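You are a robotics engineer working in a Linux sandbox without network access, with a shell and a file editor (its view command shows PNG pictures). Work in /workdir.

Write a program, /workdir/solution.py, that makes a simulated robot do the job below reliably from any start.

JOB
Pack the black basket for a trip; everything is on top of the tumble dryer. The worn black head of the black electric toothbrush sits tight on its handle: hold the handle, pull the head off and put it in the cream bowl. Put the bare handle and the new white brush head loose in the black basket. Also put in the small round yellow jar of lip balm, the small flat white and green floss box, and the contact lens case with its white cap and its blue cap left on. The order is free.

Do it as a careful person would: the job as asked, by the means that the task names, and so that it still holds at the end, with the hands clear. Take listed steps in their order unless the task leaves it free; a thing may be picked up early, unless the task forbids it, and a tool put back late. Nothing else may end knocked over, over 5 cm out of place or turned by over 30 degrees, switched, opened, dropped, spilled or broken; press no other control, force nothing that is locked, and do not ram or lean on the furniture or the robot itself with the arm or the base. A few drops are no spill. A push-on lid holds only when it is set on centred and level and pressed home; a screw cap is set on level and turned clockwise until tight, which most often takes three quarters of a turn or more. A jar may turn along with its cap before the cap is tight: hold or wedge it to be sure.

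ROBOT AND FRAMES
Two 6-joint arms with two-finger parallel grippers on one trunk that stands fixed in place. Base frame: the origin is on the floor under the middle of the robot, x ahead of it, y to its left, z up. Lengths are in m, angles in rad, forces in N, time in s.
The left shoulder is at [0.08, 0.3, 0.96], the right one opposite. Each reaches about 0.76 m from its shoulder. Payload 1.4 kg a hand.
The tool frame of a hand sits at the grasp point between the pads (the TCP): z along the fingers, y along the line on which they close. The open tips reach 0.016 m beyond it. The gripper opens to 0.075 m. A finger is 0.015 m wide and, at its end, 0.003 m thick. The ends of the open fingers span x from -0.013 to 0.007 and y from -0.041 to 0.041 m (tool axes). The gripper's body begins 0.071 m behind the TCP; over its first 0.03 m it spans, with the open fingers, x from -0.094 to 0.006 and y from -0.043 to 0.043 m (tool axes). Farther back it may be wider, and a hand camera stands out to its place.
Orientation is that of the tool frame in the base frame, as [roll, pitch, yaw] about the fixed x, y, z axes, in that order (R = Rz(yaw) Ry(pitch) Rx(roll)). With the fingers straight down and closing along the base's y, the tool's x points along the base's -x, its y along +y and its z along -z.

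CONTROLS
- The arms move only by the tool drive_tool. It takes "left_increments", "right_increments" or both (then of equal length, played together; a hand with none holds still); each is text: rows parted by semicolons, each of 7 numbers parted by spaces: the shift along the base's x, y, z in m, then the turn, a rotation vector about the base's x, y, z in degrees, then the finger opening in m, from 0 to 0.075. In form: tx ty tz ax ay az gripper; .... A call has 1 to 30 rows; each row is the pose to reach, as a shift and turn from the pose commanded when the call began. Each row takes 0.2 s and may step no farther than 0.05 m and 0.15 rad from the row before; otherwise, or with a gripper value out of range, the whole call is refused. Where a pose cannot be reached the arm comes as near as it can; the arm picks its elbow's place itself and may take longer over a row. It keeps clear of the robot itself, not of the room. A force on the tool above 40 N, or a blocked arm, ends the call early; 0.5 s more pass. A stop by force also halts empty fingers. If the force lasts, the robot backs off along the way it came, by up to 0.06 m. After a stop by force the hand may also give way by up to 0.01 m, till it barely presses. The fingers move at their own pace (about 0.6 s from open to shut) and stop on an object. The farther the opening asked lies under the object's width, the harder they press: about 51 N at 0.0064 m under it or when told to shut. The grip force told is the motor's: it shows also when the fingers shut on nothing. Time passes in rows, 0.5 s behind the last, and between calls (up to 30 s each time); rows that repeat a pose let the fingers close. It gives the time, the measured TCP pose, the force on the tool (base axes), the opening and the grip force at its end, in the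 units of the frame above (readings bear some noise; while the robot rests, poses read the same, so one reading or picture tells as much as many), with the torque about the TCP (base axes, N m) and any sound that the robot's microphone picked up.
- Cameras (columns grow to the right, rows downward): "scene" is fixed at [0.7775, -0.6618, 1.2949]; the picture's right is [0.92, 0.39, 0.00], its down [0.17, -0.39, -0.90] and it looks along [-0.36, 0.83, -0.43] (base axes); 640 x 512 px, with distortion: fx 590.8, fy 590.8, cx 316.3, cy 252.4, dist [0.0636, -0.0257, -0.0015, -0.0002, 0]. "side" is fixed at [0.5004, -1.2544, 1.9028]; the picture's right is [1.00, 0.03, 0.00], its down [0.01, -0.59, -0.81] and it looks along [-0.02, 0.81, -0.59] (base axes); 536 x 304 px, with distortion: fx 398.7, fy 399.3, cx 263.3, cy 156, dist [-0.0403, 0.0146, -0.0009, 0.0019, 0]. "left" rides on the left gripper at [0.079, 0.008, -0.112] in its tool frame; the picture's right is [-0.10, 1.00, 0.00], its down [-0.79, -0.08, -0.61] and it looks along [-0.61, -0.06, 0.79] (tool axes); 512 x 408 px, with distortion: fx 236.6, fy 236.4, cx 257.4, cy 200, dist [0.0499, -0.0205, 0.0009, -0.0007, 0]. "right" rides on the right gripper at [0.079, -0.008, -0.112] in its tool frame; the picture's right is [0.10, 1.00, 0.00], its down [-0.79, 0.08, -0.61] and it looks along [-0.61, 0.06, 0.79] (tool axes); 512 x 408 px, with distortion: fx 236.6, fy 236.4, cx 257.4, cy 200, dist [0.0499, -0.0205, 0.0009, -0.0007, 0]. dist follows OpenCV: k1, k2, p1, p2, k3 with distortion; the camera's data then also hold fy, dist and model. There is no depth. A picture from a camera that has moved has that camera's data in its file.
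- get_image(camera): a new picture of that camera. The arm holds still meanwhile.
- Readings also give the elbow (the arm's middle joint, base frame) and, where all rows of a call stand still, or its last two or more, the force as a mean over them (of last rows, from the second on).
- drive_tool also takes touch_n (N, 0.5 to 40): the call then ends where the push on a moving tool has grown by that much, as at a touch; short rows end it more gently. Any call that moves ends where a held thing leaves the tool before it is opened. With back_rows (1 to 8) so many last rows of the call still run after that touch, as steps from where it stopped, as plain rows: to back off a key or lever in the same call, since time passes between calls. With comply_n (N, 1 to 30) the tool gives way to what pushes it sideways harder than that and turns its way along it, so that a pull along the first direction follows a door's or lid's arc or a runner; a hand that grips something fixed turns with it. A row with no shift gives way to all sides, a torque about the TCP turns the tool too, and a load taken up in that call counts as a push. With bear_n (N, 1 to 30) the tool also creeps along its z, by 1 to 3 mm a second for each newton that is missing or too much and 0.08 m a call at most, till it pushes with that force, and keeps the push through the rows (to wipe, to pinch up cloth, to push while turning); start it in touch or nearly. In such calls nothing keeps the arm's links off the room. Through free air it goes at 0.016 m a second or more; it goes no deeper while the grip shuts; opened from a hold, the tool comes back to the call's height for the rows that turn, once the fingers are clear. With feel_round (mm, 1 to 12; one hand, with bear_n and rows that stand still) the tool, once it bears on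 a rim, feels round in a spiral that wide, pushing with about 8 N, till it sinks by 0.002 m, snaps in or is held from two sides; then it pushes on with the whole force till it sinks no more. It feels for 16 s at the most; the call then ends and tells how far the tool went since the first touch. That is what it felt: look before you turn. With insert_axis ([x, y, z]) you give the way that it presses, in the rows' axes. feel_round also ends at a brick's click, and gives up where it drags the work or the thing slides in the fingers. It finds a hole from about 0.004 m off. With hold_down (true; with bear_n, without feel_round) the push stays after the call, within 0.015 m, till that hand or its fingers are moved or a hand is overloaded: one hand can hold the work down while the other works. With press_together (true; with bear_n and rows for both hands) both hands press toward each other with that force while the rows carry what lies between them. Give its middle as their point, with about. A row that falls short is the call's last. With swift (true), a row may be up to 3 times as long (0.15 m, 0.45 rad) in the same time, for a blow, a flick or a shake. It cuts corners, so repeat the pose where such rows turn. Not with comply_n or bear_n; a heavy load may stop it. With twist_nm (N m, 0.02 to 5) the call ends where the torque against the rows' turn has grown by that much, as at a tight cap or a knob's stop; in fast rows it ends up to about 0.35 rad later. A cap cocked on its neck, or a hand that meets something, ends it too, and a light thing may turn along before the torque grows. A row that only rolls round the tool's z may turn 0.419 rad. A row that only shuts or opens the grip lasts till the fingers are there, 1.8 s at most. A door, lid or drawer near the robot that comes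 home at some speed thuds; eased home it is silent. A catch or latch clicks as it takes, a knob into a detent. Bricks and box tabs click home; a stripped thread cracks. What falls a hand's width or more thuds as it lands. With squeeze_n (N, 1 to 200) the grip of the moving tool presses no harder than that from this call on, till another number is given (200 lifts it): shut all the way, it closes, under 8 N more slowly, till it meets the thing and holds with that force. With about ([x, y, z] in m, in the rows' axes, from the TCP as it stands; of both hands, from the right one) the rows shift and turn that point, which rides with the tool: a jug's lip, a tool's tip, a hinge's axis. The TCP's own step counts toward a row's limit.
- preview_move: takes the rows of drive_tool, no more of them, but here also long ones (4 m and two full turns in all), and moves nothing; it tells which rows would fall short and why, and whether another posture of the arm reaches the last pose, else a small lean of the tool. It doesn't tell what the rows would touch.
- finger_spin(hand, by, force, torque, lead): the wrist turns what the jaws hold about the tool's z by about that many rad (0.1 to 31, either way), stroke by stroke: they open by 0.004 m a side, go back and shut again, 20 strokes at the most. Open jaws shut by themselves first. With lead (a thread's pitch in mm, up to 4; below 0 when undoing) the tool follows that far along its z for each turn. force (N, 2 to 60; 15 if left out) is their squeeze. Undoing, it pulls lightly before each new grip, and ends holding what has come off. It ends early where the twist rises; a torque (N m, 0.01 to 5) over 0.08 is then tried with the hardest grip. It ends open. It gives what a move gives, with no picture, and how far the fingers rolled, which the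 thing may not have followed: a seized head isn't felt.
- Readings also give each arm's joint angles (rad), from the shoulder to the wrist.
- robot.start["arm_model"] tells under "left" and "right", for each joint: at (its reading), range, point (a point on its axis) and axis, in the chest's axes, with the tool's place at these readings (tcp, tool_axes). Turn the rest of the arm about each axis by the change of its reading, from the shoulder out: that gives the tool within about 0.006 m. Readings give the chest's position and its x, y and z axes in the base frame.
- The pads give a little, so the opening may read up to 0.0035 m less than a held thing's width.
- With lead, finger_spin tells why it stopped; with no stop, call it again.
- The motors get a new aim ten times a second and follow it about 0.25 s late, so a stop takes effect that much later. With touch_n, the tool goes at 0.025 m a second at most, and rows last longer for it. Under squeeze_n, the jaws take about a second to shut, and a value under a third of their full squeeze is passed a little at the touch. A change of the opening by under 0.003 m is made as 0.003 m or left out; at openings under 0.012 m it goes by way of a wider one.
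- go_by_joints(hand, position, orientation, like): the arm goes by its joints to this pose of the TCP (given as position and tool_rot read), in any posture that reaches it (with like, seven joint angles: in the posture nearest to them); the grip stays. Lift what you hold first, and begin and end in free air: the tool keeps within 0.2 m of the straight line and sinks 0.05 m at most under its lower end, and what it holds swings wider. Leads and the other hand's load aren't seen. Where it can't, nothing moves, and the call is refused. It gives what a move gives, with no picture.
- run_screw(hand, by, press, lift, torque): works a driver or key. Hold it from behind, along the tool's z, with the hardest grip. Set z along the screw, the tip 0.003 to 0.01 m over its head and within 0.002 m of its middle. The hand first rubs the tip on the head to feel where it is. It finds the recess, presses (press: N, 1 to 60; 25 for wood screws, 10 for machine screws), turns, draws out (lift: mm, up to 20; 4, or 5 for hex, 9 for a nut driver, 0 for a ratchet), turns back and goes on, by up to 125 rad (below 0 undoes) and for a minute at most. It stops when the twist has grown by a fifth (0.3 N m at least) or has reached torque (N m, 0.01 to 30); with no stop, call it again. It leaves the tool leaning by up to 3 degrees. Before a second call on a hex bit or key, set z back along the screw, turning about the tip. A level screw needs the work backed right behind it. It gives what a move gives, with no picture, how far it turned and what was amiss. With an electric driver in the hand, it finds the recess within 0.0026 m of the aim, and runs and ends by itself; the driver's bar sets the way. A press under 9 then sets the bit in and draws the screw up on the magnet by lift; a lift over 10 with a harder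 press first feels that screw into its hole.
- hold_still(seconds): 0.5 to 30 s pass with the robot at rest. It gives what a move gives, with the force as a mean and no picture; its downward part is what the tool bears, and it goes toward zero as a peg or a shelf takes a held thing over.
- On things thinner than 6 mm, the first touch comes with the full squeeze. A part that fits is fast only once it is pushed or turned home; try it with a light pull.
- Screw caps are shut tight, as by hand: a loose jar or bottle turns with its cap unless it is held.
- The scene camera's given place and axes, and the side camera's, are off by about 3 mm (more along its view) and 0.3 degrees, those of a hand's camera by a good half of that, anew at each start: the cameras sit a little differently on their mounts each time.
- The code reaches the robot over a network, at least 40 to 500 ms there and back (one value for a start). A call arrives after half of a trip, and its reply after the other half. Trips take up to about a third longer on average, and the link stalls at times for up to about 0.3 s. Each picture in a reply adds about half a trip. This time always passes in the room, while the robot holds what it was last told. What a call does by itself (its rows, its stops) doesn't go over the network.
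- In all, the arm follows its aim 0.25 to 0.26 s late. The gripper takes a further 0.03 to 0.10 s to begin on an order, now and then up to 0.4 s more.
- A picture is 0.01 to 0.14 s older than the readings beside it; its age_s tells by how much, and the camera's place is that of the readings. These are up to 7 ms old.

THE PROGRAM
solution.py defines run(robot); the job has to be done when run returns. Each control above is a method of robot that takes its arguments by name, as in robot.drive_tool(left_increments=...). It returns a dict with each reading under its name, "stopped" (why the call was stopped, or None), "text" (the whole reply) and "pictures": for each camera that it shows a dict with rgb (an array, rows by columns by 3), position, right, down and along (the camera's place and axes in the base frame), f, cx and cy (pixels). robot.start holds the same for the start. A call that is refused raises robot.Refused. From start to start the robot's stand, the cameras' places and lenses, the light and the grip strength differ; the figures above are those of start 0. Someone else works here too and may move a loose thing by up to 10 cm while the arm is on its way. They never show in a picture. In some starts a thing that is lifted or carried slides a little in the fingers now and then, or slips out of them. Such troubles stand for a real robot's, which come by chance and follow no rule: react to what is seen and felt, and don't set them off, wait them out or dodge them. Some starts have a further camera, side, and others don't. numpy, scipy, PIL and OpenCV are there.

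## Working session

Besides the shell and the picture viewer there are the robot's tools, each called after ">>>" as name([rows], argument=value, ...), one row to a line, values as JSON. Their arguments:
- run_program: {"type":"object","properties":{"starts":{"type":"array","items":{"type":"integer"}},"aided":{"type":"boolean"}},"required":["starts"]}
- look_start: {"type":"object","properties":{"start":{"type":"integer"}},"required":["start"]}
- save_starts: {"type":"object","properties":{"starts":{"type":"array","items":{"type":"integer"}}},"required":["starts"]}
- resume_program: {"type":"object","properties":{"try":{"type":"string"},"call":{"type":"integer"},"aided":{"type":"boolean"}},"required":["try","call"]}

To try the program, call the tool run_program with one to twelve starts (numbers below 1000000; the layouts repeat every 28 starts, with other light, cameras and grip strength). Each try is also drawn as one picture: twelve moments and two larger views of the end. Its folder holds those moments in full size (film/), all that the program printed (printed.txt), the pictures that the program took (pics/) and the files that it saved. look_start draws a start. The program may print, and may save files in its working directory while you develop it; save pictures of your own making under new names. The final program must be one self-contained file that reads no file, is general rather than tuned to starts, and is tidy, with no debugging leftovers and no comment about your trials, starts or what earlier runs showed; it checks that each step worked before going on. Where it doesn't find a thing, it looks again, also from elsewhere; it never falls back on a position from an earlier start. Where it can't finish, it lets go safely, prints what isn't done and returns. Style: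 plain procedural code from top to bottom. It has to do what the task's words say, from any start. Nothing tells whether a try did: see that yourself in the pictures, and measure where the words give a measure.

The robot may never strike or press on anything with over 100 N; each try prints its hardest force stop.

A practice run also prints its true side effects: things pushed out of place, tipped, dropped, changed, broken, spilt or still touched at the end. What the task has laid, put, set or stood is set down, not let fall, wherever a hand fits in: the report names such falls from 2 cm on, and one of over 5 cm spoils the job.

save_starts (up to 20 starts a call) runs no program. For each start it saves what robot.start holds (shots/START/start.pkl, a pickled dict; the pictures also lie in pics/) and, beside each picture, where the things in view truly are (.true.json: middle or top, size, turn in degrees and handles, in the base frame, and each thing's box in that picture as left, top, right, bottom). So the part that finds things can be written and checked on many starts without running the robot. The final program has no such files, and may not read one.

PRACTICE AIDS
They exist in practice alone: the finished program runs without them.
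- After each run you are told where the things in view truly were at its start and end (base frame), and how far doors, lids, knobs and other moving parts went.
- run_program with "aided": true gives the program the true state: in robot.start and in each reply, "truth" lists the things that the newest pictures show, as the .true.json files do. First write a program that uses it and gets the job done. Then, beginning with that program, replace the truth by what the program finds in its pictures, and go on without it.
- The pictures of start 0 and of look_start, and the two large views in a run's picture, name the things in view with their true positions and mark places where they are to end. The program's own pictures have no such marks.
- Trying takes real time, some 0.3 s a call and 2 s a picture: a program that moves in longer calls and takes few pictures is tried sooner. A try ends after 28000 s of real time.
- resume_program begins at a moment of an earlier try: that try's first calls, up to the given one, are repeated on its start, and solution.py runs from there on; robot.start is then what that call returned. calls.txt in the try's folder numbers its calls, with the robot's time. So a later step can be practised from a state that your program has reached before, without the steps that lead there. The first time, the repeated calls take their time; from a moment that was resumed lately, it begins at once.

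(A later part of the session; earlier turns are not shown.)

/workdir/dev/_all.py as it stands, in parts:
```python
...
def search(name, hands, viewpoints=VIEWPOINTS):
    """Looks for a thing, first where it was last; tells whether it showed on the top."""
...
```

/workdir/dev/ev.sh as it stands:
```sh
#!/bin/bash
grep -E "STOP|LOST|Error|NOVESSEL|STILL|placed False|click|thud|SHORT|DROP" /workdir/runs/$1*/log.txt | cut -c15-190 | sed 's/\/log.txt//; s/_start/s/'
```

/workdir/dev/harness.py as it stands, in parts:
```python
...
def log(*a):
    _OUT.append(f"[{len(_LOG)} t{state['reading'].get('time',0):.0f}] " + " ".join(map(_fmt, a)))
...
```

>>> run_program(starts=[104,105,106,107,108,109], aided=true)

```text
start 104: the program ran to its end; ended at 214 s after 129 calls; force stops 0; side effects: none; picture: runs/049_start104/film.png
truly, at the start (base frame, m): electric toothbrush middle [0.506, 0.17, 0.866], turned -90.0 degrees; black brush basket top [0.48, 0.03, 0.853], turned 0.0 degrees; lip balm jar middle [0.54, -0.08, 0.863], turned -90.0 degrees; sealed floss box middle [0.47, 0.27, 0.858], turned -90.0 degrees; contact lens case middle [0.45, -0.09, 0.856], turned 0.0 degrees; new brush head middle [0.519, -0.181, 0.856], turned 0.0 degrees; tumble dryer water tank middle [0.378, 0.258, 0.768], slid to 0.0 (shut 0.0, open 0.2); worn brush head middle [0.389, 0.17, 0.865], turned -90.0 degrees; tumble dryer start button middle [0.304, -0.185, 0.76], slid to -0.0 (shut 0.0, open 0.002); lather bowl middle [0.6, 0.27, 0.873], turned -90.0 degrees; washing machine start button middle [0.324, 0.445, 0.76], slid to -0.0 (shut 0.0, open 0.002); white lens case cap middle [0.434, -0.09, 0.86], turned 0.0 degrees; blue lens case cap middle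 [0.466, -0.09, 0.86], turned 0.0 degrees; black brush basket middle [0.48, 0.03, 0.895], turned 0.0 degrees; blue hand towel middle [0.581, 0.535, 0.858], its own corners [[0.428, 0.434, 0.855], [0.728, 0.434, 0.854], [0.729, 0.442, 0.863], [0.431, 0.443, 0.864]], 58% lying open; tooth mug middle [0.7, -0.15, 0.898], turned -90.0 degrees
truly, at the end (base frame, m): electric toothbrush middle [0.487, 0.025, 0.868], turned 85.0 degrees; black brush basket top [0.48, 0.03, 0.853], turned 0.0 degrees; lip balm jar middle [0.54, -0.08, 0.863], turned -90.0 degrees; sealed floss box middle [0.47, 0.27, 0.858], turned -90.0 degrees; contact lens case middle [0.45, -0.09, 0.856], turned 0.0 degrees; new brush head middle [0.519, -0.181, 0.856], turned 0.0 degrees; tumble dryer start button middle [0.304, -0.185, 0.76], slid to -0.0 (shut 0.0, open 0.002); white lens case cap middle [0.434, -0.09, 0.86], turned 0.0 degrees; lather bowl middle [0.6, 0.27, 0.873], turned -90.0 degrees; worn brush head middle [0.609, 0.272, 0.881], turned 138.0 degrees; blue lens case cap middle [0.466, -0.09, 0.86], turned 0.0 degrees; blue hand towel middle [0.581, 0.535, 0.858], its own corners [[0.428, 0.434, 0.855], [0.728, 0.434, 0.854], [0.729, 0.442, 0.863], [0.431, 0.443, 0.864]], 58% lying open; tumble dryer power button middle [0.304, -0.08, 0.76], slid to -0.0 (shut 0.0, open 0.002); black brush basket middle [0.48, 0.03, 0.895], turned 0.0 degrees; tooth mug middle [0.7, -0.15, 0.898], turned -90.0 degrees
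truly, parts that move: tumble dryer water tank slides from 0 (shut) to 200 (open) mm: 0 at the start, 0 to 0 on the way, 0 at the end; tumble dryer start button slides from 0 (shut) to 2 (open) mm: -0 at the start, -0 to -0 on the way, -0 at the end; washing machine start button slides from 0 (shut) to 2 (open) mm: -0 at the start, -0 to -0 on the way, -0 at the end; tumble dryer program dial turns from 0 (shut) to 315 (open) degrees: 0 at the start, 0 to 0 on the way, 0 at the end; washing machine program dial turns from 0 (shut) to 315 (open) degrees: 0 at the start, 0 to 0 on the way, 0 at the end; toothbrush power button slides from 0 (shut) to 3 (open) mm: -0 at the start, -0 to -0 on the way, -0 at the end; tumble dryer power button slides from 0 (shut) to 2 (open) mm: -0 at the start, -0 to -0 on the way, -0 at the end
Not done: the floss is not known to be in the basket.
Not done: the lip balm is not known to be in the basket.
Not done: the lens case is not known to be in the basket.
Not done: the new head is not known to be in the basket.

start 105: the program ran to its end; ended at 416 s after 257 calls; force stops 0; side effects: none; picture: runs/049_start105/film.png
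truly, at the start (base frame, m): electric toothbrush middle [0.556, 0.12, 0.866], turned -90.0 degrees; black brush basket top [0.53, -0.02, 0.853], turned 0.0 degrees; lip balm jar middle [0.59, -0.13, 0.863], turned -90.0 degrees; sealed floss box middle [0.52, 0.22, 0.858], turned -90.0 degrees; contact lens case middle [0.5, -0.14, 0.856], turned 0.0 degrees; new brush head middle [0.569, -0.231, 0.856], turned 0.0 degrees; tumble dryer start button middle [0.354, -0.235, 0.76], slid to -0.0 (shut 0.0, open 0.002); tumble dryer water tank middle [0.428, 0.208, 0.768], slid to 0.0 (shut 0.0, open 0.2); washing machine start button middle [0.374, 0.395, 0.76], slid to -0.0 (shut 0.0, open 0.002); white lens case cap middle [0.484, -0.14, 0.86], turned 0.0 degrees; worn brush head middle [0.439, 0.12, 0.865], turned -90.0 degrees; blue lens case cap middle [0.516, -0.14, 0.86], turned 0.0 degrees; tumble dryer power button middle [0.354, -0.13, 0.76], slid to -0.0 (shut 0.0, open 0.002); washing machine power button middle [0.374, 0.5, 0.76], slid to -0.0 (shut 0.0, open 0.002); lather bowl middle [0.65, 0.22, 0.873], turned -90.0 degrees; tumble dryer program dial middle [0.346, 0.025, 0.776], turned to 0.0 degrees (shut 0.0, open 315.0)
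truly, at the end (base frame, m): electric toothbrush middle [0.529, -0.034, 0.868], turned 87.0 degrees; lip balm jar middle [0.59, -0.13, 0.863], turned -90.0 degrees; sealed floss box middle [0.52, 0.22, 0.858], turned -90.0 degrees; contact lens case middle [0.5, -0.14, 0.856], turned 0.0 degrees; new brush head middle [0.569, -0.231, 0.856], turned 0.0 degrees; tumble dryer start button middle [0.354, -0.235, 0.76], slid to -0.0 (shut 0.0, open 0.002); tumble dryer water tank middle [0.428, 0.208, 0.768], slid to 0.0 (shut 0.0, open 0.2); white lens case cap middle [0.484, -0.14, 0.86], turned 0.0 degrees; blue lens case cap middle [0.516, -0.14, 0.86], turned 0.0 degrees; tumble dryer power button middle [0.354, -0.13, 0.76], slid to -0.0 (shut 0.0, open 0.002); blue hand towel middle [0.631, 0.485, 0.858], its own corners [[0.478, 0.384, 0.855], [0.778, 0.384, 0.854], [0.779, 0.392, 0.863], [0.481, 0.393, 0.864]], 58% lying open; lather bowl middle [0.65, 0.22, 0.873], turned -90.0 degrees; worn brush head middle [0.66, 0.221, 0.881], turned 93.0 degrees; tumble dryer program dial middle [0.346, 0.025, 0.776], turned to 0.0 degrees (shut 0.0, open 315.0); black brush basket middle [0.529, -0.024, 0.895], turned 2.0 degrees; toothbrush power button middle [0.559, -0.023, 0.861], slid to -0.0 (shut 0.0, open 0.003)
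truly, parts that move: tumble dryer start button slides from 0 (shut) to 2 (open) mm: -0 at the start, -0 to -0 on the way, -0 at the end; tumble dryer water tank slides from 0 (shut) to 200 (open) mm: 0 at the start, 0 to 0 on the way, 0 at the end; washing machine start button slides from 0 (shut) to 2 (open) mm: -0 at the start, -0 to -0 on the way, -0 at the end; tumble dryer power button slides from 0 (shut) to 2 (open) mm: -0 at the start, -0 to -0 on the way, -0 at the end; washing machine power button slides from 0 (shut) to 2 (open) mm: -0 at the start, -0 to -0 on the way, -0 at the end; tumble dryer program dial turns from 0 (shut) to 315 (open) degrees: 0 at the start, 0 to 0 on the way, 0 at the end; toothbrush power button slides from 0 (shut) to 3 (open) mm: -0 at the start, -0 to -0 on the way, -0 at the end; tumble dryer door turns from 0 (shut) to 130 (open) degrees: 0 at the start, 0 to 0 on the way, 0 at the end
Not done: the floss is not known to be in the basket.
Not done: the lip balm is not known to be in the basket.
Not done: the lens case is not known to be in the basket.
Not done: the new head is not known to be in the basket.

start 106: the program ran to its end; ended at 188 s after 129 calls; force stops 1, the hardest at 40 N; side effects: none; picture: runs/049_start106/film.png
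truly, at the start (base frame, m): electric toothbrush middle [0.506, 0.22, 0.866], turned -90.0 degrees; black brush basket top [0.48, 0.08, 0.853], turned 0.0 degrees; lip balm jar middle [0.54, -0.03, 0.863], turned -90.0 degrees; sealed floss box middle [0.47, 0.32, 0.858], turned -90.0 degrees; contact lens case middle [0.45, -0.04, 0.856], turned 0.0 degrees; new brush head middle [0.519, -0.131, 0.856], turned 0.0 degrees; worn brush head middle [0.389, 0.22, 0.865], turned -90.0 degrees; tumble dryer water tank middle [0.378, 0.308, 0.768], slid to 0.0 (shut 0.0, open 0.2); lather bowl middle [0.6, 0.32, 0.873], turned -90.0 degrees; tumble dryer start button middle [0.304, -0.135, 0.76], slid to -0.0 (shut 0.0, open 0.002); tumble dryer program dial middle [0.296, 0.125, 0.776], turned to 0.0 degrees (shut 0.0, open 315.0); black brush basket middle [0.48, 0.08, 0.895], turned 0.0 degrees; washing machine start button middle [0.324, 0.495, 0.76], slid to -0.0 (shut 0.0, open 0.002); white lens case cap middle [0.434, -0.04, 0.86], turned 0.0 degrees; blue lens case cap middle [0.466, -0.04, 0.86], turned 0.0 degrees; tumble dryer power button middle [0.304, -0.03, 0.76], slid to -0.0 (shut 0.0, open 0.002)
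truly, at the end (base frame, m): electric toothbrush middle [0.479, 0.077, 0.868], turned 89.0 degrees; lip balm jar middle [0.54, -0.03, 0.863], turned -90.0 degrees; sealed floss box middle [0.47, 0.32, 0.858], turned -90.0 degrees; contact lens case middle [0.45, -0.04, 0.856], turned 0.0 degrees; new brush head middle [0.519, -0.131, 0.856], turned 0.0 degrees; tumble dryer water tank middle [0.378, 0.308, 0.768], slid to 0.0 (shut 0.0, open 0.2); washing machine start button middle [0.324, 0.495, 0.76], slid to -0.0 (shut 0.0, open 0.002); lather bowl middle [0.6, 0.32, 0.873], turned -90.0 degrees; worn brush head middle [0.608, 0.328, 0.883], turned 124.0 degrees; tumble dryer program dial middle [0.296, 0.125, 0.776], turned to 0.0 degrees (shut 0.0, open 315.0); black brush basket middle [0.48, 0.08, 0.895], turned 0.0 degrees; tumble dryer start button middle [0.304, -0.135, 0.76], slid to -0.0 (shut 0.0, open 0.002); washing machine power button middle [0.324, 0.6, 0.76], slid to -0.0 (shut 0.0, open 0.002); white lens case cap middle [0.434, -0.04, 0.86], turned 0.0 degrees; blue hand towel middle [0.581, 0.585, 0.858], its own corners [[0.428, 0.484, 0.855], [0.728, 0.484, 0.854], [0.729, 0.492, 0.863], [0.431, 0.493, 0.864]], 58% lying open; blue lens case cap middle [0.466, -0.04, 0.86], turned 0.0 degrees
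truly, parts that move: tumble dryer water tank slides from 0 (shut) to 200 (open) mm: 0 at the start, 0 to 0 on the way, 0 at the end; tumble dryer start button slides from 0 (shut) to 2 (open) mm: -0 at the start, -0 to -0 on the way, -0 at the end; tumble dryer program dial turns from 0 (shut) to 315 (open) degrees: 0 at the start, 0 to 0 on the way, 0 at the end; washing machine start button slides from 0 (shut) to 2 (open) mm: -0 at the start, -0 to -0 on the way, -0 at the end; tumble dryer power button slides from 0 (shut) to 2 (open) mm: -0 at the start, -0 to -0 on the way, -0 at the end; washing machine power button slides from 0 (shut) to 2 (open) mm: -0 at the start, -0 to -0 on the way, -0 at the end; toothbrush power button slides from 0 (shut) to 3 (open) mm: -0 at the start, -0 to -0 on the way, -0 at the end
Not done: the floss is not known to be in the basket.
Not done: the lip balm is not known to be in the basket.
Not done: the lens case is not known to be in the basket.
Not done: the new head is not known to be in the basket.

start 107: the program ran to its end; ended at 196 s after 129 calls; force stops 0; side effects: none; picture: runs/049_start107/film.png
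truly, at the start (base frame, m): electric toothbrush middle [0.506, 0.17, 0.866], turned -90.0 degrees; black brush basket top [0.48, 0.03, 0.853], turned 0.0 degrees; lip balm jar middle [0.54, -0.08, 0.863], turned -90.0 degrees; sealed floss box middle [0.47, 0.27, 0.858], turned -90.0 degrees; contact lens case middle [0.45, -0.09, 0.856], turned 0.0 degrees; new brush head middle [0.519, -0.181, 0.856], turned 0.0 degrees; tumble dryer water tank middle [0.378, 0.258, 0.768], slid to 0.0 (shut 0.0, open 0.2); worn brush head middle [0.389, 0.17, 0.865], turned -90.0 degrees; lather bowl middle [0.6, 0.27, 0.873], turned -90.0 degrees; white lens case cap middle [0.434, -0.09, 0.86], turned 0.0 degrees; blue lens case cap middle [0.466, -0.09, 0.86], turned 0.0 degrees; tumble dryer program dial middle [0.296, 0.075, 0.776], turned to 0.0 degrees (shut 0.0, open 315.0); black brush basket middle [0.48, 0.03, 0.895], turned 0.0 degrees; blue hand towel middle [0.581, 0.535, 0.858], its own corners [[0.428, 0.434, 0.855], [0.728, 0.434, 0.854], [0.729, 0.442, 0.863], [0.431, 0.443, 0.864]], 58% lying open; tooth mug middle [0.7, -0.15, 0.898], turned -90.0 degrees
truly, at the end (base frame, m): electric toothbrush middle [0.488, 0.028, 0.868], turned 90.0 degrees; black brush basket top [0.48, 0.03, 0.853], turned 0.0 degrees; lip balm jar middle [0.54, -0.08, 0.863], turned -90.0 degrees; sealed floss box middle [0.47, 0.27, 0.858], turned -90.0 degrees; contact lens case middle [0.45, -0.09, 0.856], turned 0.0 degrees; new brush head middle [0.519, -0.181, 0.856], turned 0.0 degrees; tumble dryer water tank middle [0.378, 0.258, 0.768], slid to 0.0 (shut 0.0, open 0.2); tumble dryer start button middle [0.304, -0.185, 0.76], slid to -0.0 (shut 0.0, open 0.002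); worn brush head middle [0.592, 0.283, 0.882], turned -70.0 degrees; white lens case cap middle [0.434, -0.09, 0.86], turned 0.0 degrees; lather bowl middle [0.601, 0.268, 0.873], turned -97.0 degrees; blue lens case cap middle [0.466, -0.09, 0.86], turned 0.0 degrees; blue hand towel middle [0.581, 0.535, 0.858], its own corners [[0.428, 0.434, 0.855], [0.728, 0.434, 0.854], [0.729, 0.442, 0.863], [0.431, 0.443, 0.864]], 58% lying open; tumble dryer power button middle [0.304, -0.08, 0.76], slid to -0.0 (shut 0.0, open 0.002); tumble dryer program dial middle [0.296, 0.075, 0.776], turned to 0.0 degrees (shut 0.0, open 315.0); black brush basket middle [0.48, 0.03, 0.895], turned 0.0 degrees
truly, parts that move: tumble dryer water tank slides from 0 (shut) to 200 (open) mm: 0 at the start, 0 to 0 on the way, 0 at the end; tumble dryer program dial turns from 0 (shut) to 315 (open) degrees: 0 at the start, 0 to 0 on the way, 0 at the end; tumble dryer power button slides from 0 (shut) to 2 (open) mm: -0 at the start, -0 to -0 on the way, -0 at the end; washing machine program dial turns from 0 (shut) to 315 (open) degrees: 0 at the start, 0 to 0 on the way, 0 at the end; toothbrush power button slides from 0 (shut) to 3 (open) mm: -0 at the start, -0 to -0 on the way, -0 at the end; tumble dryer door turns from 0 (shut) to 130 (open) degrees: 0 at the start, 0 to 0 on the way, 0 at the end; tumble dryer start button slides from 0 (shut) to 2 (open) mm: -0 at the start, -0 to -0 on the way, -0 at the end
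Not done: the floss is not known to be in the basket.
Not done: the lip balm is not known to be in the basket.
Not done: the lens case is not known to be in the basket.
Not done: the new head is not known to be in the basket.

start 108: the program ran to its end; ended at 224 s after 139 calls; force stops 0; side effects: none; picture: runs/049_start108/film.png
truly, at the start (base frame, m): electric toothbrush middle [0.556, 0.12, 0.866], turned -90.0 degrees; black brush basket top [0.53, -0.02, 0.853], turned 0.0 degrees; lip balm jar middle [0.59, -0.13, 0.863], turned -90.0 degrees; sealed floss box middle [0.52, 0.22, 0.858], turned -90.0 degrees; contact lens case middle [0.5, -0.14, 0.856], turned 0.0 degrees; new brush head middle [0.569, -0.231, 0.856], turned 0.0 degrees; tumble dryer start button middle [0.354, -0.235, 0.76], slid to -0.0 (shut 0.0, open 0.002); tumble dryer water tank middle [0.428, 0.208, 0.768], slid to 0.0 (shut 0.0, open 0.2); washing machine start button middle [0.374, 0.395, 0.76], slid to -0.0 (shut 0.0, open 0.002); white lens case cap middle [0.484, -0.14, 0.86], turned 0.0 degrees; worn brush head middle [0.439, 0.12, 0.865], turned -90.0 degrees; blue lens case cap middle [0.516, -0.14, 0.86], turned 0.0 degrees; tumble dryer power button middle [0.354, -0.13, 0.76], slid to -0.0 (shut 0.0, open 0.002); washing machine power button middle [0.374, 0.5, 0.76], slid to -0.0 (shut 0.0, open 0.002); lather bowl middle [0.65, 0.22, 0.873], turned -90.0 degrees; blue hand towel middle [0.631, 0.485, 0.858], its own corners [[0.478, 0.384, 0.855], [0.778, 0.384, 0.854], [0.779, 0.392, 0.863], [0.481, 0.393, 0.864]], 58% lying open
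truly, at the end (base frame, m): electric toothbrush middle [0.528, -0.024, 0.868], turned 88.0 degrees; lip balm jar middle [0.59, -0.13, 0.863], turned -90.0 degrees; sealed floss box middle [0.52, 0.22, 0.858], turned -90.0 degrees; contact lens case middle [0.5, -0.14, 0.856], turned 0.0 degrees; new brush head middle [0.569, -0.231, 0.856], turned 0.0 degrees; tumble dryer start button middle [0.354, -0.235, 0.76], slid to -0.0 (shut 0.0, open 0.002); tumble dryer water tank middle [0.428, 0.208, 0.768], slid to 0.0 (shut 0.0, open 0.2); white lens case cap middle [0.484, -0.14, 0.86], turned 0.0 degrees; blue lens case cap middle [0.516, -0.14, 0.86], turned 0.0 degrees; tumble dryer power button middle [0.354, -0.13, 0.76], slid to -0.0 (shut 0.0, open 0.002); blue hand towel middle [0.631, 0.485, 0.858], its own corners [[0.478, 0.384, 0.855], [0.778, 0.384, 0.854], [0.779, 0.392, 0.863], [0.481, 0.393, 0.864]], 58% lying open; worn brush head middle [0.649, 0.213, 0.883], turned 106.0 degrees; lather bowl middle [0.65, 0.22, 0.873], turned -90.0 degrees; black brush basket middle [0.53, -0.019, 0.895], turned 0.0 degrees
truly, parts that move: tumble dryer start button slides from 0 (shut) to 2 (open) mm: -0 at the start, -0 to -0 on the way, -0 at the end; tumble dryer water tank slides from 0 (shut) to 200 (open) mm: 0 at the start, 0 to 0 on the way, 0 at the end; washing machine start button slides from 0 (shut) to 2 (open) mm: -0 at the start, -0 to -0 on the way, -0 at the end; tumble dryer power button slides from 0 (shut) to 2 (open) mm: -0 at the start, -0 to -0 on the way, -0 at the end; washing machine power button slides from 0 (shut) to 2 (open) mm: -0 at the start, -0 to -0 on the way, -0 at the end; tumble dryer program dial turns from 0 (shut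) to 315 (open) degrees: 0 at the start, 0 to 0 on the way, 0 at the end; toothbrush power button slides from 0 (shut) to 3 (open) mm: -0 at the start, -0 to -0 on the way, -0 at the end
Not done: the floss is not known to be in the basket.
Not done: the lip balm is not known to be in the basket.
Not done: the lens case is not known to be in the basket.
Not done: the new head is not known to be in the basket.

start 109: the program ran to its end; ended at 184 s after 127 calls; force stops 0; side effects: none; picture: runs/049_start109/film.png
truly, at the start (base frame, m): electric toothbrush middle [0.506, 0.22, 0.866], turned -90.0 degrees; black brush basket top [0.48, 0.08, 0.853], turned 0.0 degrees; lip balm jar middle [0.54, -0.03, 0.863], turned -90.0 degrees; sealed floss box middle [0.47, 0.32, 0.858], turned -90.0 degrees; contact lens case middle [0.45, -0.04, 0.856], turned 0.0 degrees; new brush head middle [0.519, -0.131, 0.856], turned 0.0 degrees; worn brush head middle [0.389, 0.22, 0.865], turned -90.0 degrees; tumble dryer water tank middle [0.378, 0.308, 0.768], slid to 0.0 (shut 0.0, open 0.2); lather bowl middle [0.6, 0.32, 0.873], turned -90.0 degrees; tumble dryer start button middle [0.304, -0.135, 0.76], slid to -0.0 (shut 0.0, open 0.002); tumble dryer program dial middle [0.296, 0.125, 0.776], turned to 0.0 degrees (shut 0.0, open 315.0); black brush basket middle [0.48, 0.08, 0.895], turned 0.0 degrees; washing machine start button middle [0.324, 0.495, 0.76], slid to -0.0 (shut 0.0, open 0.002); white lens case cap middle [0.434, -0.04, 0.86], turned 0.0 degrees; blue lens case cap middle [0.466, -0.04, 0.86], turned 0.0 degrees; blue hand towel middle [0.581, 0.585, 0.858], its own corners [[0.428, 0.484, 0.855], [0.728, 0.484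, 0.854], [0.729, 0.492, 0.863], [0.431, 0.493, 0.864]], 58% lying open
truly, at the end (base frame, m): electric toothbrush middle [0.476, 0.097, 0.868], turned 90.0 degrees; lip balm jar middle [0.54, -0.03, 0.863], turned -90.0 degrees; sealed floss box middle [0.47, 0.32, 0.858], turned -90.0 degrees; contact lens case middle [0.45, -0.04, 0.856], turned 0.0 degrees; new brush head middle [0.519, -0.131, 0.856], turned 0.0 degrees; tumble dryer water tank middle [0.378, 0.308, 0.768], slid to 0.0 (shut 0.0, open 0.2); worn brush head middle [0.595, 0.321, 0.882], turned -24.0 degrees; lather bowl middle [0.6, 0.32, 0.873], turned -90.0 degrees; tumble dryer start button middle [0.304, -0.135, 0.76], slid to -0.0 (shut 0.0, open 0.002); tumble dryer program dial middle [0.296, 0.125, 0.776], turned to 0.0 degrees (shut 0.0, open 315.0); black brush basket middle [0.478, 0.084, 0.895], turned -2.0 degrees; white lens case cap middle [0.434, -0.04, 0.86], turned 0.0 degrees; blue lens case cap middle [0.466, -0.04, 0.86], turned 0.0 degrees; blue hand towel middle [0.581, 0.585, 0.858], its own corners [[0.428, 0.484, 0.855], [0.728, 0.484, 0.854], [0.729, 0.492, 0.863], [0.431, 0.493, 0.864]], 58% lying open; tumble dryer power button middle [0.304, -0.03, 0.76], slid to -0.0 (shut 0.0, open 0.002)
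truly, parts that move: tumble dryer water tank slides from 0 (shut) to 200 (open) mm: 0 at the start, 0 to 0 on the way, 0 at the end; tumble dryer start button slides from 0 (shut) to 2 (open) mm: -0 at the start, -0 to -0 on the way, -0 at the end; tumble dryer program dial turns from 0 (shut) to 315 (open) degrees: 0 at the start, 0 to 0 on the way, 0 at the end; washing machine start button slides from 0 (shut) to 2 (open) mm: -0 at the start, -0 to -0 on the way, -0 at the end; tumble dryer power button slides from 0 (shut) to 2 (open) mm: -0 at the start, -0 to -0 on the way, -0 at the end; toothbrush power button slides from 0 (shut) to 3 (open) mm: -0 at the start, -0 to -0 on the way, -0 at the end
Not done: the floss is not known to be in the basket.
Not done: the lip balm is not known to be in the basket.
Not done: the lens case is not known to be in the basket.
Not done: the new head is not known to be in the basket.
```

```bash
cd /workdir; bash dev/ev.sh 049; for s in 104 105 106 107 108 109; do echo == $s; grep -nE "FORCED|pull |gap|travel.*margin -" runs/049_start$s/log.txt | cut -c1-170 | tail -32; done 2>&1 | head -150
```

```text
049s105:[24 t40] STOP row 6 (left hand): the held thing left the tool; the commanded p
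049s105:[24 t40] HEARD heard: click, click
049s105:[25 t44] LOST toothbrush <0.464,0.163,0.932|-10,25,-13>
049s105:[153 t256] HEARD heard: click
049s105:[183 t300] SHORT left hand out of reach, approached as far as the arm can: row 5 (row 5: joint 4 at its end (1 is at the shoulder); short
049s106:[52 t90] STOP row 3 (left hand): the force on the tool passed its limit at 40 
049s107:[89 t144] placed False <0.003,0.006,0.053|-68,7,21> miss [-0.0018,-0.0016,-0.0078] [-2.3, -0.1, 4.1] 0.0208
049s108:[24 t40] STOP row 7 (left hand): the held thing left the tool; the commanded p
049s108:[24 t40] HEARD heard: click, click, click, click
049s108:[25 t44] LOST toothbrush <0.470,0.185,0.944|-6,28,-12>
== 104
21:[23 t39] gap 0.0274 58
26:[31 t61] handover gap 0.0266
28:[34 t69] pull plan [0.3631,0.1997] [-102.,18.,40.,-7.] 0.0194
29:[34 t69] travel right 23 margin -0.0038 top 1.019
34:[48 t93] gap 0.0274 57.8
40:[57 t108] gap 0.0097 58.1
41:[59 t110] pull [0.008,-0.003,0.001,-0.016,-0.025,-0.005] [0.012,-0.001,0.,0.004,0.016,-0.002] 0.0094 0.0270 False
42:[60 t112] pull [0.018,-0.006,0.002,-0.028,-0.068,-0.005] [0.024,-0.004,0.001,0.011,0.032,0.006] 0.0094 0.0270 False
43:[61 t113] FORCED SLIP left
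44:[64 t118] pull [0.003,-0.,0.032,-0.005,-0.007,-0.001] [0.052,-0.003,-0.001,-0.003,0.009,0.005] 0.0000 0.0270 False
50:[74 t130] gap 0.0094 57.9
51:[76 t133] pull [0.008,-0.003,0.,-0.016,-0.024,-0.] [0.011,-0.001,-0.,0.005,0.013,-0.006] 0.0094 0.0270 False
52:[77 t135] pull [0.018,-0.006,0.003,-0.025,-0.067,-0.002] [0.024,-0.004,0.001,0.009,0.034,0.] 0.0094 0.0270 False
53:[78 t136] pull [0.029,-0.007,0.005,-0.031,-0.115,0.002] [0.036,-0.005,0.002,0.012,0.056,0.007] 0.0094 0.0270 False
54:[79 t138] pull [0.039,-0.008,0.006,-0.036,-0.159,0.002] [0.048,-0.005,0.008,0.016,0.09,0.017] 0.0094 0.0270 False
56:[80 t140] pull [0.006,-0.005,0.004,-0.015,-0.029,0.011] [0.088,-0.001,0.003,-0.,0.028,-0.001] 0.0094 0.0270 True
69:[110 t186] gap 0.0270 58
== 105
21:[23 t40] gap 0.0274 50.7
35:[35 t58] gap 0.0274 50.9
38:[36 t61] travel right 29 margin -0.0037 top 1.019
40:[43 t76] handover gap 0.0263
42:[46 t83] pull plan [0.411,0.1511] [-107.,26.,37.,-1.] 0.0000
58:[73 t131] gap 0.0274 51.2
59:[73 t131] pull plan [0.4083,0.1351] [-101.,35.,27.,-8.] 0.0291
65:[86 t149] gap 0.0100 50.9
105:[153 t257] gap 0.0274 50.9
106:[153 t257] pull plan [0.4179,0.1435] [-107.,23.,39.,-10.] 0.0868
112:[166 t275] gap 0.0096 51.5
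118:[175 t290] gap 0.0270 50.7
119:[177 t292] pull [0.005,-0.001,0.003,-0.009,-0.013,-0.006] [0.007,-0.002,0.,0.006,0.027,-0.002] 0.0096 0.0270 False
120:[178 t294] pull [0.014,-0.003,0.006,-0.019,-0.059,-0.006] [0.021,-0.003,0.003,0.008,0.048,-0.006] 0.0096 0.0270 False
121:[179 t296] FORCED SLIP left
122:[182 t300] pull [-0.003,0.006,0.034,0.019,-0.01,0.005] [0.049,-0.007,-0.007,-0.007,0.008,0.005] 0.0000 0.0270 False
129:[192 t313] gap 0.0096 50.6
130:[194 t316] pull [0.005,-0.002,0.002,-0.011,-0.015,-0.01] [0.009,-0.002,-0.,0.003,0.019,0.] 0.0096 0.0270 False
131:[195 t317] pull [0.014,-0.005,0.004,-0.022,-0.053,-0.011] [0.022,-0.003,0.001,0.004,0.038,-0.003] 0.0096 0.0270 False
132:[196 t319] pull [0.024,-0.005,0.006,-0.026,-0.093,-0.014] [0.033,-0.004,0.005,0.006,0.068,0.006] 0.0096 0.0270 False
133:[197 t320] pull [0.033,-0.006,0.009,-0.028,-0.137,-0.013] [0.044,-0.005,0.008,0.017,0.094,0.016] 0.0096 0.0270 False
135:[198 t322] pull [-0.003,-0.,0.006,0.003,-0.03,0.009] [0.082,-0.009,-0.002,-0.008,0.026,0.022] 0.0096 0.0270 True
161:[240 t388] gap 0.0270 51.1
== 106
21:[23 t34] gap 0.0272 55
26:[31 t54] handover gap 0.0272
28:[34 t61] pull plan [0.3365,0.2219] [-95.,18.,40.,-6.] 0.0194
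29:[34 t61] travel right 20 margin -0.0041 top 0.9972
34:[47 t82] gap 0.0272 55
41:[55 t93] gap 0.0099 55.2
42:[57 t96] pull [0.008,-0.004,0.001,-0.017,-0.029,0.] [0.012,-0.002,-0.001,0.005,0.016,-0.002] 0.0102 0.0272 False
43:[58 t97] pull [0.018,-0.007,0.003,-0.027,-0.077,0.003] [0.025,-0.005,0.001,0.009,0.042,0.006] 0.0102 0.0272 False
44:[59 t98] FORCED SLIP left
45:[62 t102] pull [0.001,0.003,0.034,0.013,-0.011,0.003] [0.052,-0.006,-0.004,-0.007,0.012,0.015] 0.0000 0.0272 False
54:[74 t115] gap 0.0093 54.7
55:[76 t117] pull [0.007,-0.005,0.,-0.019,-0.031,-0.002] [0.012,-0.002,-0.001,0.005,0.017,-0.001] 0.0093 0.0272 False
56:[77 t118] pull [0.017,-0.008,0.002,-0.03,-0.078,-0.001] [0.024,-0.005,-0.001,0.011,0.035,0.009] 0.0093 0.0272 False
57:[78 t120] pull [0.028,-0.009,0.003,-0.035,-0.124,0.001] [0.036,-0.007,0.002,0.013,0.063,0.013] 0.0093 0.0272 False
58:[79 t121] pull [0.038,-0.009,0.005,-0.035,-0.17,0.003] [0.048,-0.007,0.007,0.021,0.098,0.023] 0.0093 0.0272 False
60:[80 t123] pull [0.005,-0.006,0.001,-0.026,-0.024,0.007] [0.092,-0.001,0.,0.008,0.022,0.004] 0.0093 0.0272 True
73:[110 t163] gap 0.0269 55.3
== 107
21:[23 t36] gap 0.0274 55.9
26:[31 t57] handover gap 0.0270
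28:[34 t64] pull plan [0.3609,0.1978] [-100.,23.,36.,-10.] 0.0000
29:[34 t64] travel right 22 margin -0.0030 top 1.01
34:[47 t86] gap 0.0269 56.1
40:[55 t97] gap 0.0094 56
41:[57 t100] pull [0.007,-0.003,0.001,-0.014,-0.024,-0.006] [0.01,-0.002,0.001,0.007,0.027,-0.003] 0.0094 0.0269 False
42:[58 t101] pull [0.016,-0.005,0.003,-0.021,-0.059,-0.011] [0.021,-0.004,0.004,0.011,0.054,0.012] 0.0094 0.0268 False
43:[59 t103] FORCED SLIP left
44:[62 t107] pull [0.005,0.,0.031,0.001,-0.01,-0.01] [0.049,-0.001,-0.,-0.006,0.029,0.001] 0.0000 0.0268 False
50:[72 t119] gap 0.0091 56
51:[74 t122] pull [0.005,-0.002,0.002,-0.005,-0.012,-0.006] [0.009,-0.,0.001,0.008,0.024,-0.005] 0.0094 0.0268 False
52:[75 t124] pull [0.016,-0.004,0.004,-0.014,-0.053,-0.011] [0.022,-0.002,0.001,0.008,0.047,-0.001] 0.0094 0.0268 False
53:[76 t125] pull [0.027,-0.006,0.006,-0.019,-0.102,-0.015] [0.035,-0.004,0.004,0.008,0.074,0.003] 0.0094 0.0268 False
54:[77 t127] pull [0.038,-0.007,0.009,-0.022,-0.145,-0.016] [0.047,-0.004,0.009,0.01,0.106,0.014] 0.0094 0.0268 False
55:[78 t129] pull [0.046,-0.007,0.012,-0.021,-0.183,-0.018] [0.057,-0.005,0.014,0.015,0.136,0.025] 0.0094 0.0268 False
57:[79 t130] pull [0.004,-0.004,0.005,-0.007,-0.012,-0.004] [0.111,-0.002,0.002,-0.004,0.019,0.006] 0.0094 0.0268 True
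73:[110 t170] gap 0.0272 56.2
== 108
21:[23 t40] gap 0.0273 50.3
35:[35 t57] gap 0.0273 51.2
38:[36 t61] travel right 29 margin -0.0026 top 1.018
40:[43 t76] handover gap 0.0261
42:[46 t82] pull plan [0.4089,0.1489] [-104.,24.,37.,-6.] 0.0000
43:[46 t82] travel right 26 margin -0.0048 top 1.014
48:[59 t106] gap 0.0273 51.1
54:[67 t118] gap 0.0097 51.3
55:[69 t121] pull [0.005,-0.001,0.,-0.005,-0.009,-0.012] [0.01,-0.,-0.001,0.009,0.02,-0.006] 0.0097 0.0273 False
56:[70 t122] pull [0.016,-0.003,0.002,-0.017,-0.05,-0.013] [0.024,-0.002,-0.002,0.012,0.041,-0.004] 0.0097 0.0273 False
57:[71 t124] FORCED SLIP left
58:[74 t128] pull [0.004,0.003,0.03,0.004,-0.014,0.001] [0.05,-0.005,-0.007,0.001,0.017,0.009] 0.0000 0.0273 False
64:[84 t142] gap 0.0097 50.4
65:[86 t145] pull [0.007,-0.002,0.001,-0.012,-0.012,-0.011] [0.011,-0.,-0.001,0.008,0.02,-0.006] 0.0097 0.0273 False
66:[87 t146] pull [0.018,-0.004,0.002,-0.018,-0.054,-0.013] [0.025,-0.002,-0.001,0.008,0.038,-0.005] 0.0097 0.0273 False
67:[88 t148] pull [0.029,-0.005,0.005,-0.022,-0.097,-0.014] [0.038,-0.003,0.002,0.014,0.068,0.004] 0.0097 0.0273 False
68:[89 t150] pull [0.038,-0.006,0.007,-0.03,-0.138,-0.011] [0.05,-0.004,0.005,0.027,0.094,0.019] 0.0097 0.0269 False
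69:[90 t151] pull [0.048,-0.005,0.009,-0.028,-0.173,-0.015] [0.062,-0.004,0.01,0.034,0.124,0.027] 0.0097 0.0269 False
71:[91 t153] pull [0.003,-0.002,0.001,-0.012,-0.011,0.009] [0.114,-0.006,-0.001,0.003,0.018,0.014] 0.0097 0.0269 True
84:[120 t197] gap 0.0273 51.2
== 109
21:[23 t36] gap 0.0273 53.3
26:[31 t56] handover gap 0.0264
28:[34 t64] pull plan [0.3602,-0.0258] [-69.,38.,40.,-5.] 0.1149
34:[47 t82] gap 0.0270 53.2
40:[55 t91] gap 0.0093 52.7
41:[57 t94] pull [0.007,0.001,0.004,0.005,-0.032,-0.01] [0.009,0.,0.003,0.003,0.014,0.006] 0.0093 0.0270 False
42:[58 t95] pull [0.014,0.003,0.012,0.019,-0.078,-0.014] [0.019,0.002,0.007,0.011,0.041,0.013] 0.0096 0.0270 False
43:[59 t96] FORCED SLIP left
44:[62 t100] pull [-0.003,-0.002,0.032,0.005,-0.003,-0.01] [0.052,-0.001,0.006,-0.004,0.003,-0.005] 0.0000 0.0270 False
50:[72 t112] gap 0.0096 52.7
51:[74 t114] pull [0.005,0.001,0.004,0.006,-0.025,-0.002] [0.009,0.001,0.002,0.004,0.016,0.008] 0.0096 0.0270 False
52:[75 t116] pull [0.012,0.003,0.011,0.016,-0.066,-0.008] [0.018,0.003,0.006,0.015,0.043,0.016] 0.0099 0.0270 False
53:[76 t117] pull [0.02,0.006,0.018,0.03,-0.11,-0.016] [0.028,0.005,0.011,0.027,0.068,0.024] 0.0099 0.0270 False
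54:[77 t118] pull [0.027,0.007,0.024,0.044,-0.145,-0.022] [0.037,0.006,0.017,0.037,0.104,0.032] 0.0099 0.0270 False
56:[78 t120] pull [0.,0.003,0.011,0.016,-0.043,-0.003] [0.087,0.003,0.013,0.022,0.022,-0.012] 0.0099 0.0270 True
69:[107 t155] gap 0.0273 52.8
```

```bash
cd /workdir && sed -n 18,125p runs/049_start105/log.txt | cut -c1-210; echo; sed -n 28,44p runs/049_start106/log.txt | cut -c1-250
```

```text
[17 t33] look left  |baske 7,-0,-0 |mug 14,-5 |bowl 11,6 |floss 1,-2,-1 |tooth 4,1,0
[20 t37] down True 0.0008 miss [-0.0013,0.0017,-0.0008] [0.8, -0.6, 1.3] press 0.0051
[22 t38] peek left  |baske 7,-0,-0 |bowl 11,6
[23 t40] gap 0.0274 50.7
[23 t40] handover plan [0.4328,0.2052,0.1415] [-25.,-37.]
[23 t40] travel left 12 margin 0.0020 top 1.014
[24 t40] STOP row 6 (left hand): the held thing left the tool; the commanded p
[24 t40] HEARD heard: click, click
[25 t44] LOST toothbrush <0.464,0.163,0.932|-10,25,-13>
[25 t44] travel left 8 margin 0.0020 top 0.9944
[27 t46] look left  |baske 6,0,-0 |floss -2,1,-2 |tooth 4,1,1
[27 t46] pick toothbrush -0.0082 -inf
[27 t46] grasp toothbrush left <0.497,0.129,0.866|-3,34,-0>
[27 t46] travel left 10 margin 0.0020 top 0.9954
[29 t51] look left  |baske 6,0,-0 |bowl 13,7 |floss 0,-2,11 |tooth 6,1,0
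[32 t55] down True -0.0001 miss [-0.0004,0.0012,0.] [-3.5, 0.6, 2.0] press 0.0058
[34 t56] peek left  |baske 6,0,-0 |bowl 13,7
[35 t58] gap 0.0274 50.9
[35 t58] handover plan [0.5002,0.2081,0.1593] [-20.,-31.]
[35 t58] travel left 11 margin 0.0020 top 1.031
[36 t61] travel right 29 margin -0.0037 top 1.019
[42 t75] peek right  |baske 6,0,-0 |bowl 13,7 ||held tooth 5,8,1 y-4 t31/85 foot0.987
[43 t76] handover gap 0.0263
[45 t80] travel left 12 margin 0.0020 top 1.08
[46 t83] pull plan [0.411,0.1511] [-107.,26.,37.,-1.] 0.0000
[46 t83] travel right 26 margin 0.0020 top 1.027
[51 t99] set down toothbrush (-0.125,0.171,0.000|-107,t0) [0.0009,-0.0011,-0.0163] 0.0375
[53 t100] peek right  |baske 6,0,-0 |bowl 13,7 ||held tooth 13,3,-2 y-176 t1/89 foot0.863
[57 t105] down True 0.0124 miss [-0.0028,-0.0027,-0.0124] [-0.9, -2.0, 3.4] press 0.0250
[60 t109] pick toothbrush -0.0082 -inf
[60 t109] travel right 26 margin 0.0020 top 1.02
[62 t116] grasp toothbrush left <0.423,0.196,0.866|-107,34,-0>
[62 t116] travel left 19 margin 0.0002 top 1.019
[65 t122] look left  |baske 6,0,-0 |tooth -2,7,0
[65 t122] pick toothbrush -0.0081 -inf
[65 t122] grasp toothbrush left <0.405,0.200,0.866|-109,31,-0>
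[65 t122] travel left 4 margin 0.0030 top 0.9135
[67 t124] look left  |baske 5,-0,0 |floss -5,11,-1 |tooth -1,6,1
[70 t128] down True -0.0020 miss [-0.0017,-0.0018,0.0018] [4.3, 1.9, 3.4] press 0.0058
[72 t129] peek left  |baske 5,-0,0 |bowl 13,7
[73 t131] gap 0.0274 51.2
[73 t131] pull plan [0.4083,0.1351] [-101.,35.,27.,-8.] 0.0291
[73 t131] travel left 5 margin 0.0030 top 0.8982
[77 t139] set down toothbrush (-0.127,0.155,0.000|-101,t0) [0.0004,0.0004,0.0016] 0.0040
[79 t140] peek left  |baske 5,-0,0 |bowl 13,7 ||held tooth 3,7,-1 y0 t0/90 foot0.847
[83 t146] down True -0.0006 miss [-0.0032,-0.001,0.0004] [0.8, -1.0, 1.9] press 0.0052
[85 t147] peek left  |baske 5,-0,0 |bowl 13,7
[86 t149] gap 0.0100 50.9
[86 t149] grasp toothbrush right <0.405,0.127,0.871|79,27,-8>
[86 t149] travel right 26 margin 0.0020 top 1.019
[89 t155] look right  |bowl 29,10 |floss 24,14,-9
[92 t161] down True 0.0111 miss [0.0046,0.0077,-0.0109] [-8.2, -10.9, 7.8] press 0.0258
[95 t165] grasp toothbrush right <0.405,0.127,0.871|79,27,-8>
[95 t165] travel right 4 margin 0.0030 top 0.9193
[97 t166] look right  |floss 29,16,-13
[100 t173] down True 0.0113 miss [0.0032,0.0055,-0.0112] [-6.8, -10.7, 5.9] press 0.0214
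[103 t176] grasp toothbrush right <0.405,0.127,0.871|79,27,-8>
[103 t176] travel right 4 margin 0.0030 top 0.9237
[105 t178] look right  |floss 29,15,-10
[108 t184] down True 0.0110 miss [0.0041,0.0062,-0.0109] [-8.1, -12.0, 7.0] press 0.0240
[111 t188] grasp toothbrush right <0.405,0.127,0.871|79,27,-8>
[111 t188] travel right 4 margin 0.0030 top 0.9200
[113 t189] look right  |floss 30,15,-13
[116 t195] down True 0.0112 miss [0.0026,0.0055,-0.0113] [-7.1, -10.6, 7.0] press 0.0232
[119 t199] grasp toothbrush right <0.405,0.127,0.871|79,27,-8>
[119 t199] travel right 4 margin 0.0030 top 0.9221
[121 t201] look right  |bowl 40,17 |floss 29,15,-11
[124 t206] down True 0.0113 miss [0.0031,0.0054,-0.0112] [-7.3, -10.7, 7.2] press 0.0255
[127 t210] grasp toothbrush right <0.405,0.127,0.871|79,27,-8>
[127 t210] travel right 4 margin 0.0030 top 0.9199
[129 t212] look right  |bowl 49,23 |floss 30,15,-11
[132 t218] down True 0.0114 miss [0.0021,0.0037,-0.0114] [-4.6, -7.5, 6.0] press 0.0215
[137 t225] pick toothbrush -0.0082 -inf
[137 t225] travel left 18 margin 0.0020 top 1.02
[139 t232] grasp toothbrush right <0.405,0.120,0.867|79,31,-0>
[139 t232] travel right 5 margin 0.0030 top 0.9231
[141 t234] look right  |bowl 46,32 |floss 33,20,34
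[141 t234] travel right 25 margin 0.0020 top 1.02
[143 t242] travel left 11 margin 0.0020 top 1.019
[145 t245] look left  |baske 5,0,0 |tooth -0,-3,2
[145 t245] pick toothbrush -0.0082 -inf
[145 t245] grasp toothbrush left <0.412,0.174,0.867|-100,34,-0>
[145 t245] travel left 17 margin 0.0020 top 0.9956
[147 t251] look left  |baske 5,1,0 |tooth -1,6,1
[150 t255] down True -0.0018 miss [-0.0008,0.0013,0.0016] [0.7, 0.9, 2.3] press 0.0049
[152 t256] peek left  |baske 5,1,0 |bowl 46,32
[153 t256] HEARD heard: click
[153 t257] gap 0.0274 50.9
[153 t257] pull plan [0.4179,0.1435] [-107.,23.,39.,-10.] 0.0868
[153 t257] travel left 5 margin 0.0030 top 0.8981
[157 t266] set down toothbrush (-0.116,0.163,0.000|-107,t0) [-0.0003,-0.0001,0.0019] 0.0037
[159 t266] peek left  |baske 5,1,0 |bowl 46,32 ||held tooth 1,9,-2 y1 t0/90 foot0.844
[163 t272] down True 0.0016 miss [-0.0044,0.0008,-0.0021] [0.2, 0.1, 2.3] press 0.0062
[165 t273] peek left  |baske 5,1,0 |bowl 46,32
[166 t275] gap 0.0096 51.5
[166 t275] grasp toothbrush right <0.413,0.134,0.871|73,39,-10>
[166 t275] travel right 26 margin 0.0011 top 1.019
[169 t281] look right  |bowl 31,13 |floss 32,20,33
[172 t287] down True 0.0110 miss [-0.0004,0.0012,-0.011] [-7.1, -9.5, 5.9] press 0.0227
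[174 t288] peek right  |baske 5,1,0 |bowl 31,13
[175 t290] gap 0.0270 50.7
[177 t292] pull [0.005,-0.001,0.003,-0.009,-0.013,-0.006] [0.007,-0.002,0.,0.006,0.027,-0.002] 0.0096 0.0270 False
[178 t294] pull [0.014,-0.003,0.006,-0.019,-0.059,-0.006] [0.021,-0.003,0.003,0.008,0.048,-0.006] 0.0096 0.0270 False
[179 t296] FORCED SLIP left
[182 t300] pull [-0.003,0.006,0.034,0.019,-0.01,0.005] [0.049,-0.007,-0.007,-0.007,0.008,0.005] 0.0000 0.0270 False
[183 t300] SHORT left hand out of reach, approached as far as the arm can: row 5 (row 5: joint 4 at its end (1 is at the shoulder); short
[184 t304] grasp toothbrush left <0.449,0.247,0.867|-107,23,0>
[184 t304] travel left 6 margin 0.0030 top 0.9678

[34 t61] pull plan [0.3365,0.2219] [-95.,18.,40.,-6.] 0.0194
[34 t61] travel right 20 margin -0.0041 top 0.9972
[38 t74] set down toothbrush (-0.145,0.144,0.000|-96,t0) [-0.002,-0.0015,-0.0124] 0.0295
[40 t75] peek right  |baske 3,-0,1 |bowl 8,8 ||held tooth 8,-6,9 y177 t1/91 foot0.85
[44 t79] down True 0.0084 miss [-0.0025,-0.0032,-0.0079] [3.1, 2.7, 5.1] press 0.0153
[46 t80] peek right  |baske 3,-0,1 |bowl 8,8
[47 t82] gap 0.0272 55
[47 t82] grasp toothbrush left <0.351,0.329,0.868|-96,18,0>
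[47 t82] travel left 17 margin 0.0020 top 1.019
[49 t87] look left  |baske 3,-0,0 |floss -8,10,1
[52 t90] STOP row 3 (left hand): the force on the tool passed its limit at 40 
[52 t91] down True -0.0013 miss [-0.0003,-0.001,0.0008] [0.3, 0.8, 1.7] press 0.0000
[54 t92] peek left  |baske 3,-0,0 |bowl 8,8
[55 t93] gap 0.0099 55.2
[57 t96] pull [0.008,-0.004,0.001,-0.017,-0.029,0.] [0.012,-0.002,-0.001,0.005,0.016,-0.002] 0.0102 0.0272 False
[58 t97] pull [0.018,-0.007,0.003,-0.027,-0.077,0.003] [0.025,-0.005,0.001,0.009,0.042,0.006] 0.0102 0.0272 False
[59 t98] FORCED SLIP left
```

```bash
cd /workdir && sed -n 1,18p runs/049_start105/log.txt | cut -c1-210; sed -n 1,16p runs/049_start106/log.txt | cut -c1-210; python - <<'E'
import glob,re,numpy as np,collections
D=collections.defaultdict(list)
for f in sorted(glob.glob('/workdir/runs/03[0-9]_*/log.txt')+glob.glob('/workdir/runs/02[6-9]_*/log.txt')):
    L=open(f).read().splitlines(); last=None
    for l in L:
        m=re.search(r'\] (grasp|set down) ([a-z ]+?) (left|right|\()',l)
        if m: last=(m.group(1),m.group(2),m.group(3))
        m=re.search(r'\] down (\w+) (-?[\d.]+)',l)
        if m: D[last].append((float(m.group(2)),f.split('/')[-2]))
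for k,v in D.items():
    a=np.array([x[0] for x in v]); print(k,len(a),np.percentile(a,[0,10,50,90,100]).round(4),sorted(v)[-3:])
E
```

```text
[1 t1] travel left 10 margin 0.0020 top 1.04
[3 t4] look left  |baske 15,-12,0 |bowl 11,0
[3 t4] travel left 8 margin 0.0020 top 1.04
[5 t9] look left  |baske -4,-16,-2 |bowl 1,-13 |floss -2,-10,-3 |tooth -2,-14,-2
[5 t9] travel left 10 margin 0.0020 top 1.011
[7 t13] look left  |baske -2,-11,-2 |bowl 9,-10 |floss 2,-5,-4 |tooth 2,-9,-1
[7 t13] travel left 10 margin 0.0020 top 1.02
[8 t16] travel right 10 margin 0.0020 top 1.04
[10 t19] look right  |baske 6,-3,-1
[10 t19] travel right 8 margin 0.0020 top 1.041
[12 t22] look right  |baske 8,-0,-1 |mug 8,-4 |lip b 7,-1 |lens  6,-0,-0 |new h 5,0,-13
[12 t22] travel right 10 margin 0.0020 top 1.01
[14 t25] look right  |baske 9,-1,-1 |mug 13,-4 |lip b 8,-3 |lens  7,-3,-1 |new h 7,-1,-13
[14 t25] travel right 10 margin 0.0020 top 1.02
[15 t29] pick toothbrush -0.0082 -inf
[15 t29] grasp toothbrush left <0.511,0.112,0.868|-1,34,-0>
[15 t29] travel left 16 margin 0.0020 top 1.016
[17 t33] look left  |baske 7,-0,-0 |mug 14,-5 |bowl 11,6 |floss 1,-2,-1 |tooth 4,1,0
[1 t1] travel left 10 margin 0.0020 top 1.04
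[3 t4] look left  |baske 1,-12,-1 |floss 3,-7,-3 |tooth 3,-10,-1
[3 t4] travel left 8 margin 0.0020 top 1.037
[5 t8] look left  |baske -6,-11,-1 |bowl -3,-13 |tooth -1,-10,-1
[5 t8] travel left 10 margin 0.0020 top 1.012
[7 t11] look left  |baske -3,-7,-1 |mug -3,-11 |bowl 6,-4 |floss -0,-5,-1
[7 t11] travel left 10 margin 0.0020 top 1.02
[8 t14] travel right 10 margin 0.0020 top 1.04
[10 t17] look right  |baske 1,-1,0
[10 t17] travel right 8 margin 0.0020 top 1.042
[12 t19] look right  |baske 3,0,0 |mug -3,-8 |lip b 3,-0 |lens  3,1,-5 |new h 6,2,-11
[12 t19] travel right 10 margin 0.0020 top 1.008
[14 t22] look right  |baske 3,0,0 |mug 6,-0 |lip b 2,-1 |lens  2,-1,-6 |new h 3,2,-12
[14 t22] travel right 10 margin 0.0020 top 1.02
[15 t25] pick toothbrush -0.0082 -inf
[15 t25] grasp toothbrush left <0.457,0.211,0.869|-1,34,-0>
('grasp', 'floss', 'left') 50 [-0.0035 -0.0022  0.0006  0.0018  0.0026] [(0.002, '028_start79'), (0.0022, '026_start1'), (0.0026, '026_start1')]
('grasp', 'lip balm', 'right') 59 [-0.0034 -0.0024 -0.0001  0.002   0.0045] [(0.003, '039_start108'), (0.0044, '027_start62'), (0.0045, '037_start62')]
('grasp', 'lens case', 'right') 68 [-0.0037 -0.0024 -0.0005  0.001   0.0025] [(0.0014, '037_start62'), (0.0023, '039_start106'), (0.0025, '027_start62')]
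('grasp', 'new head', 'right') 49 [-0.0024 -0.0017 -0.0001  0.0023  0.0031] [(0.0029, '026_start5'), (0.0029, '026_start5'), (0.0031, '026_start5')]
('grasp', 'lens case', 'left') 4 [-0.001  -0.0007  0.0012  0.0034  0.0039] [(0.0, '029_start5'), (0.0024, '029_start1'), (0.0039, '026_start4')]
('grasp', 'toothbrush', 'left') 65 [-0.0027 -0.0016  0.0004  0.0024  0.004 ] [(0.003, '032_start100'), (0.0034, '028_start75'), (0.004, '028_start78')]
('set down', 'toothbrush', '(') 32 [0.0004 0.0018 0.0045 0.0068 0.009 ] [(0.0069, '028_start73'), (0.0083, '027_start62'), (0.009, '037_start62')]
('set down', 'handle', '(') 32 [-0.001   0.001   0.0044  0.0083  0.0111] [(0.0088, '028_start73'), (0.0101, '027_start72'), (0.0111, '037_start62')]
('grasp', 'handle', 'left') 4 [-0.0006 -0.      0.0014  0.0023  0.0026] [(0.0013, '037_start73'), (0.0015, '037_start73'), (0.0026, '037_start62')]
('grasp', 'lip balm', 'left') 1 [0.0236 0.0236 0.0236 0.0236 0.0236] [(0.0236, '029_start2')]
('grasp', 'handle', 'right') 1 [0.0027 0.0027 0.0027 0.0027 0.0027] [(0.0027, '039_start106')]
```

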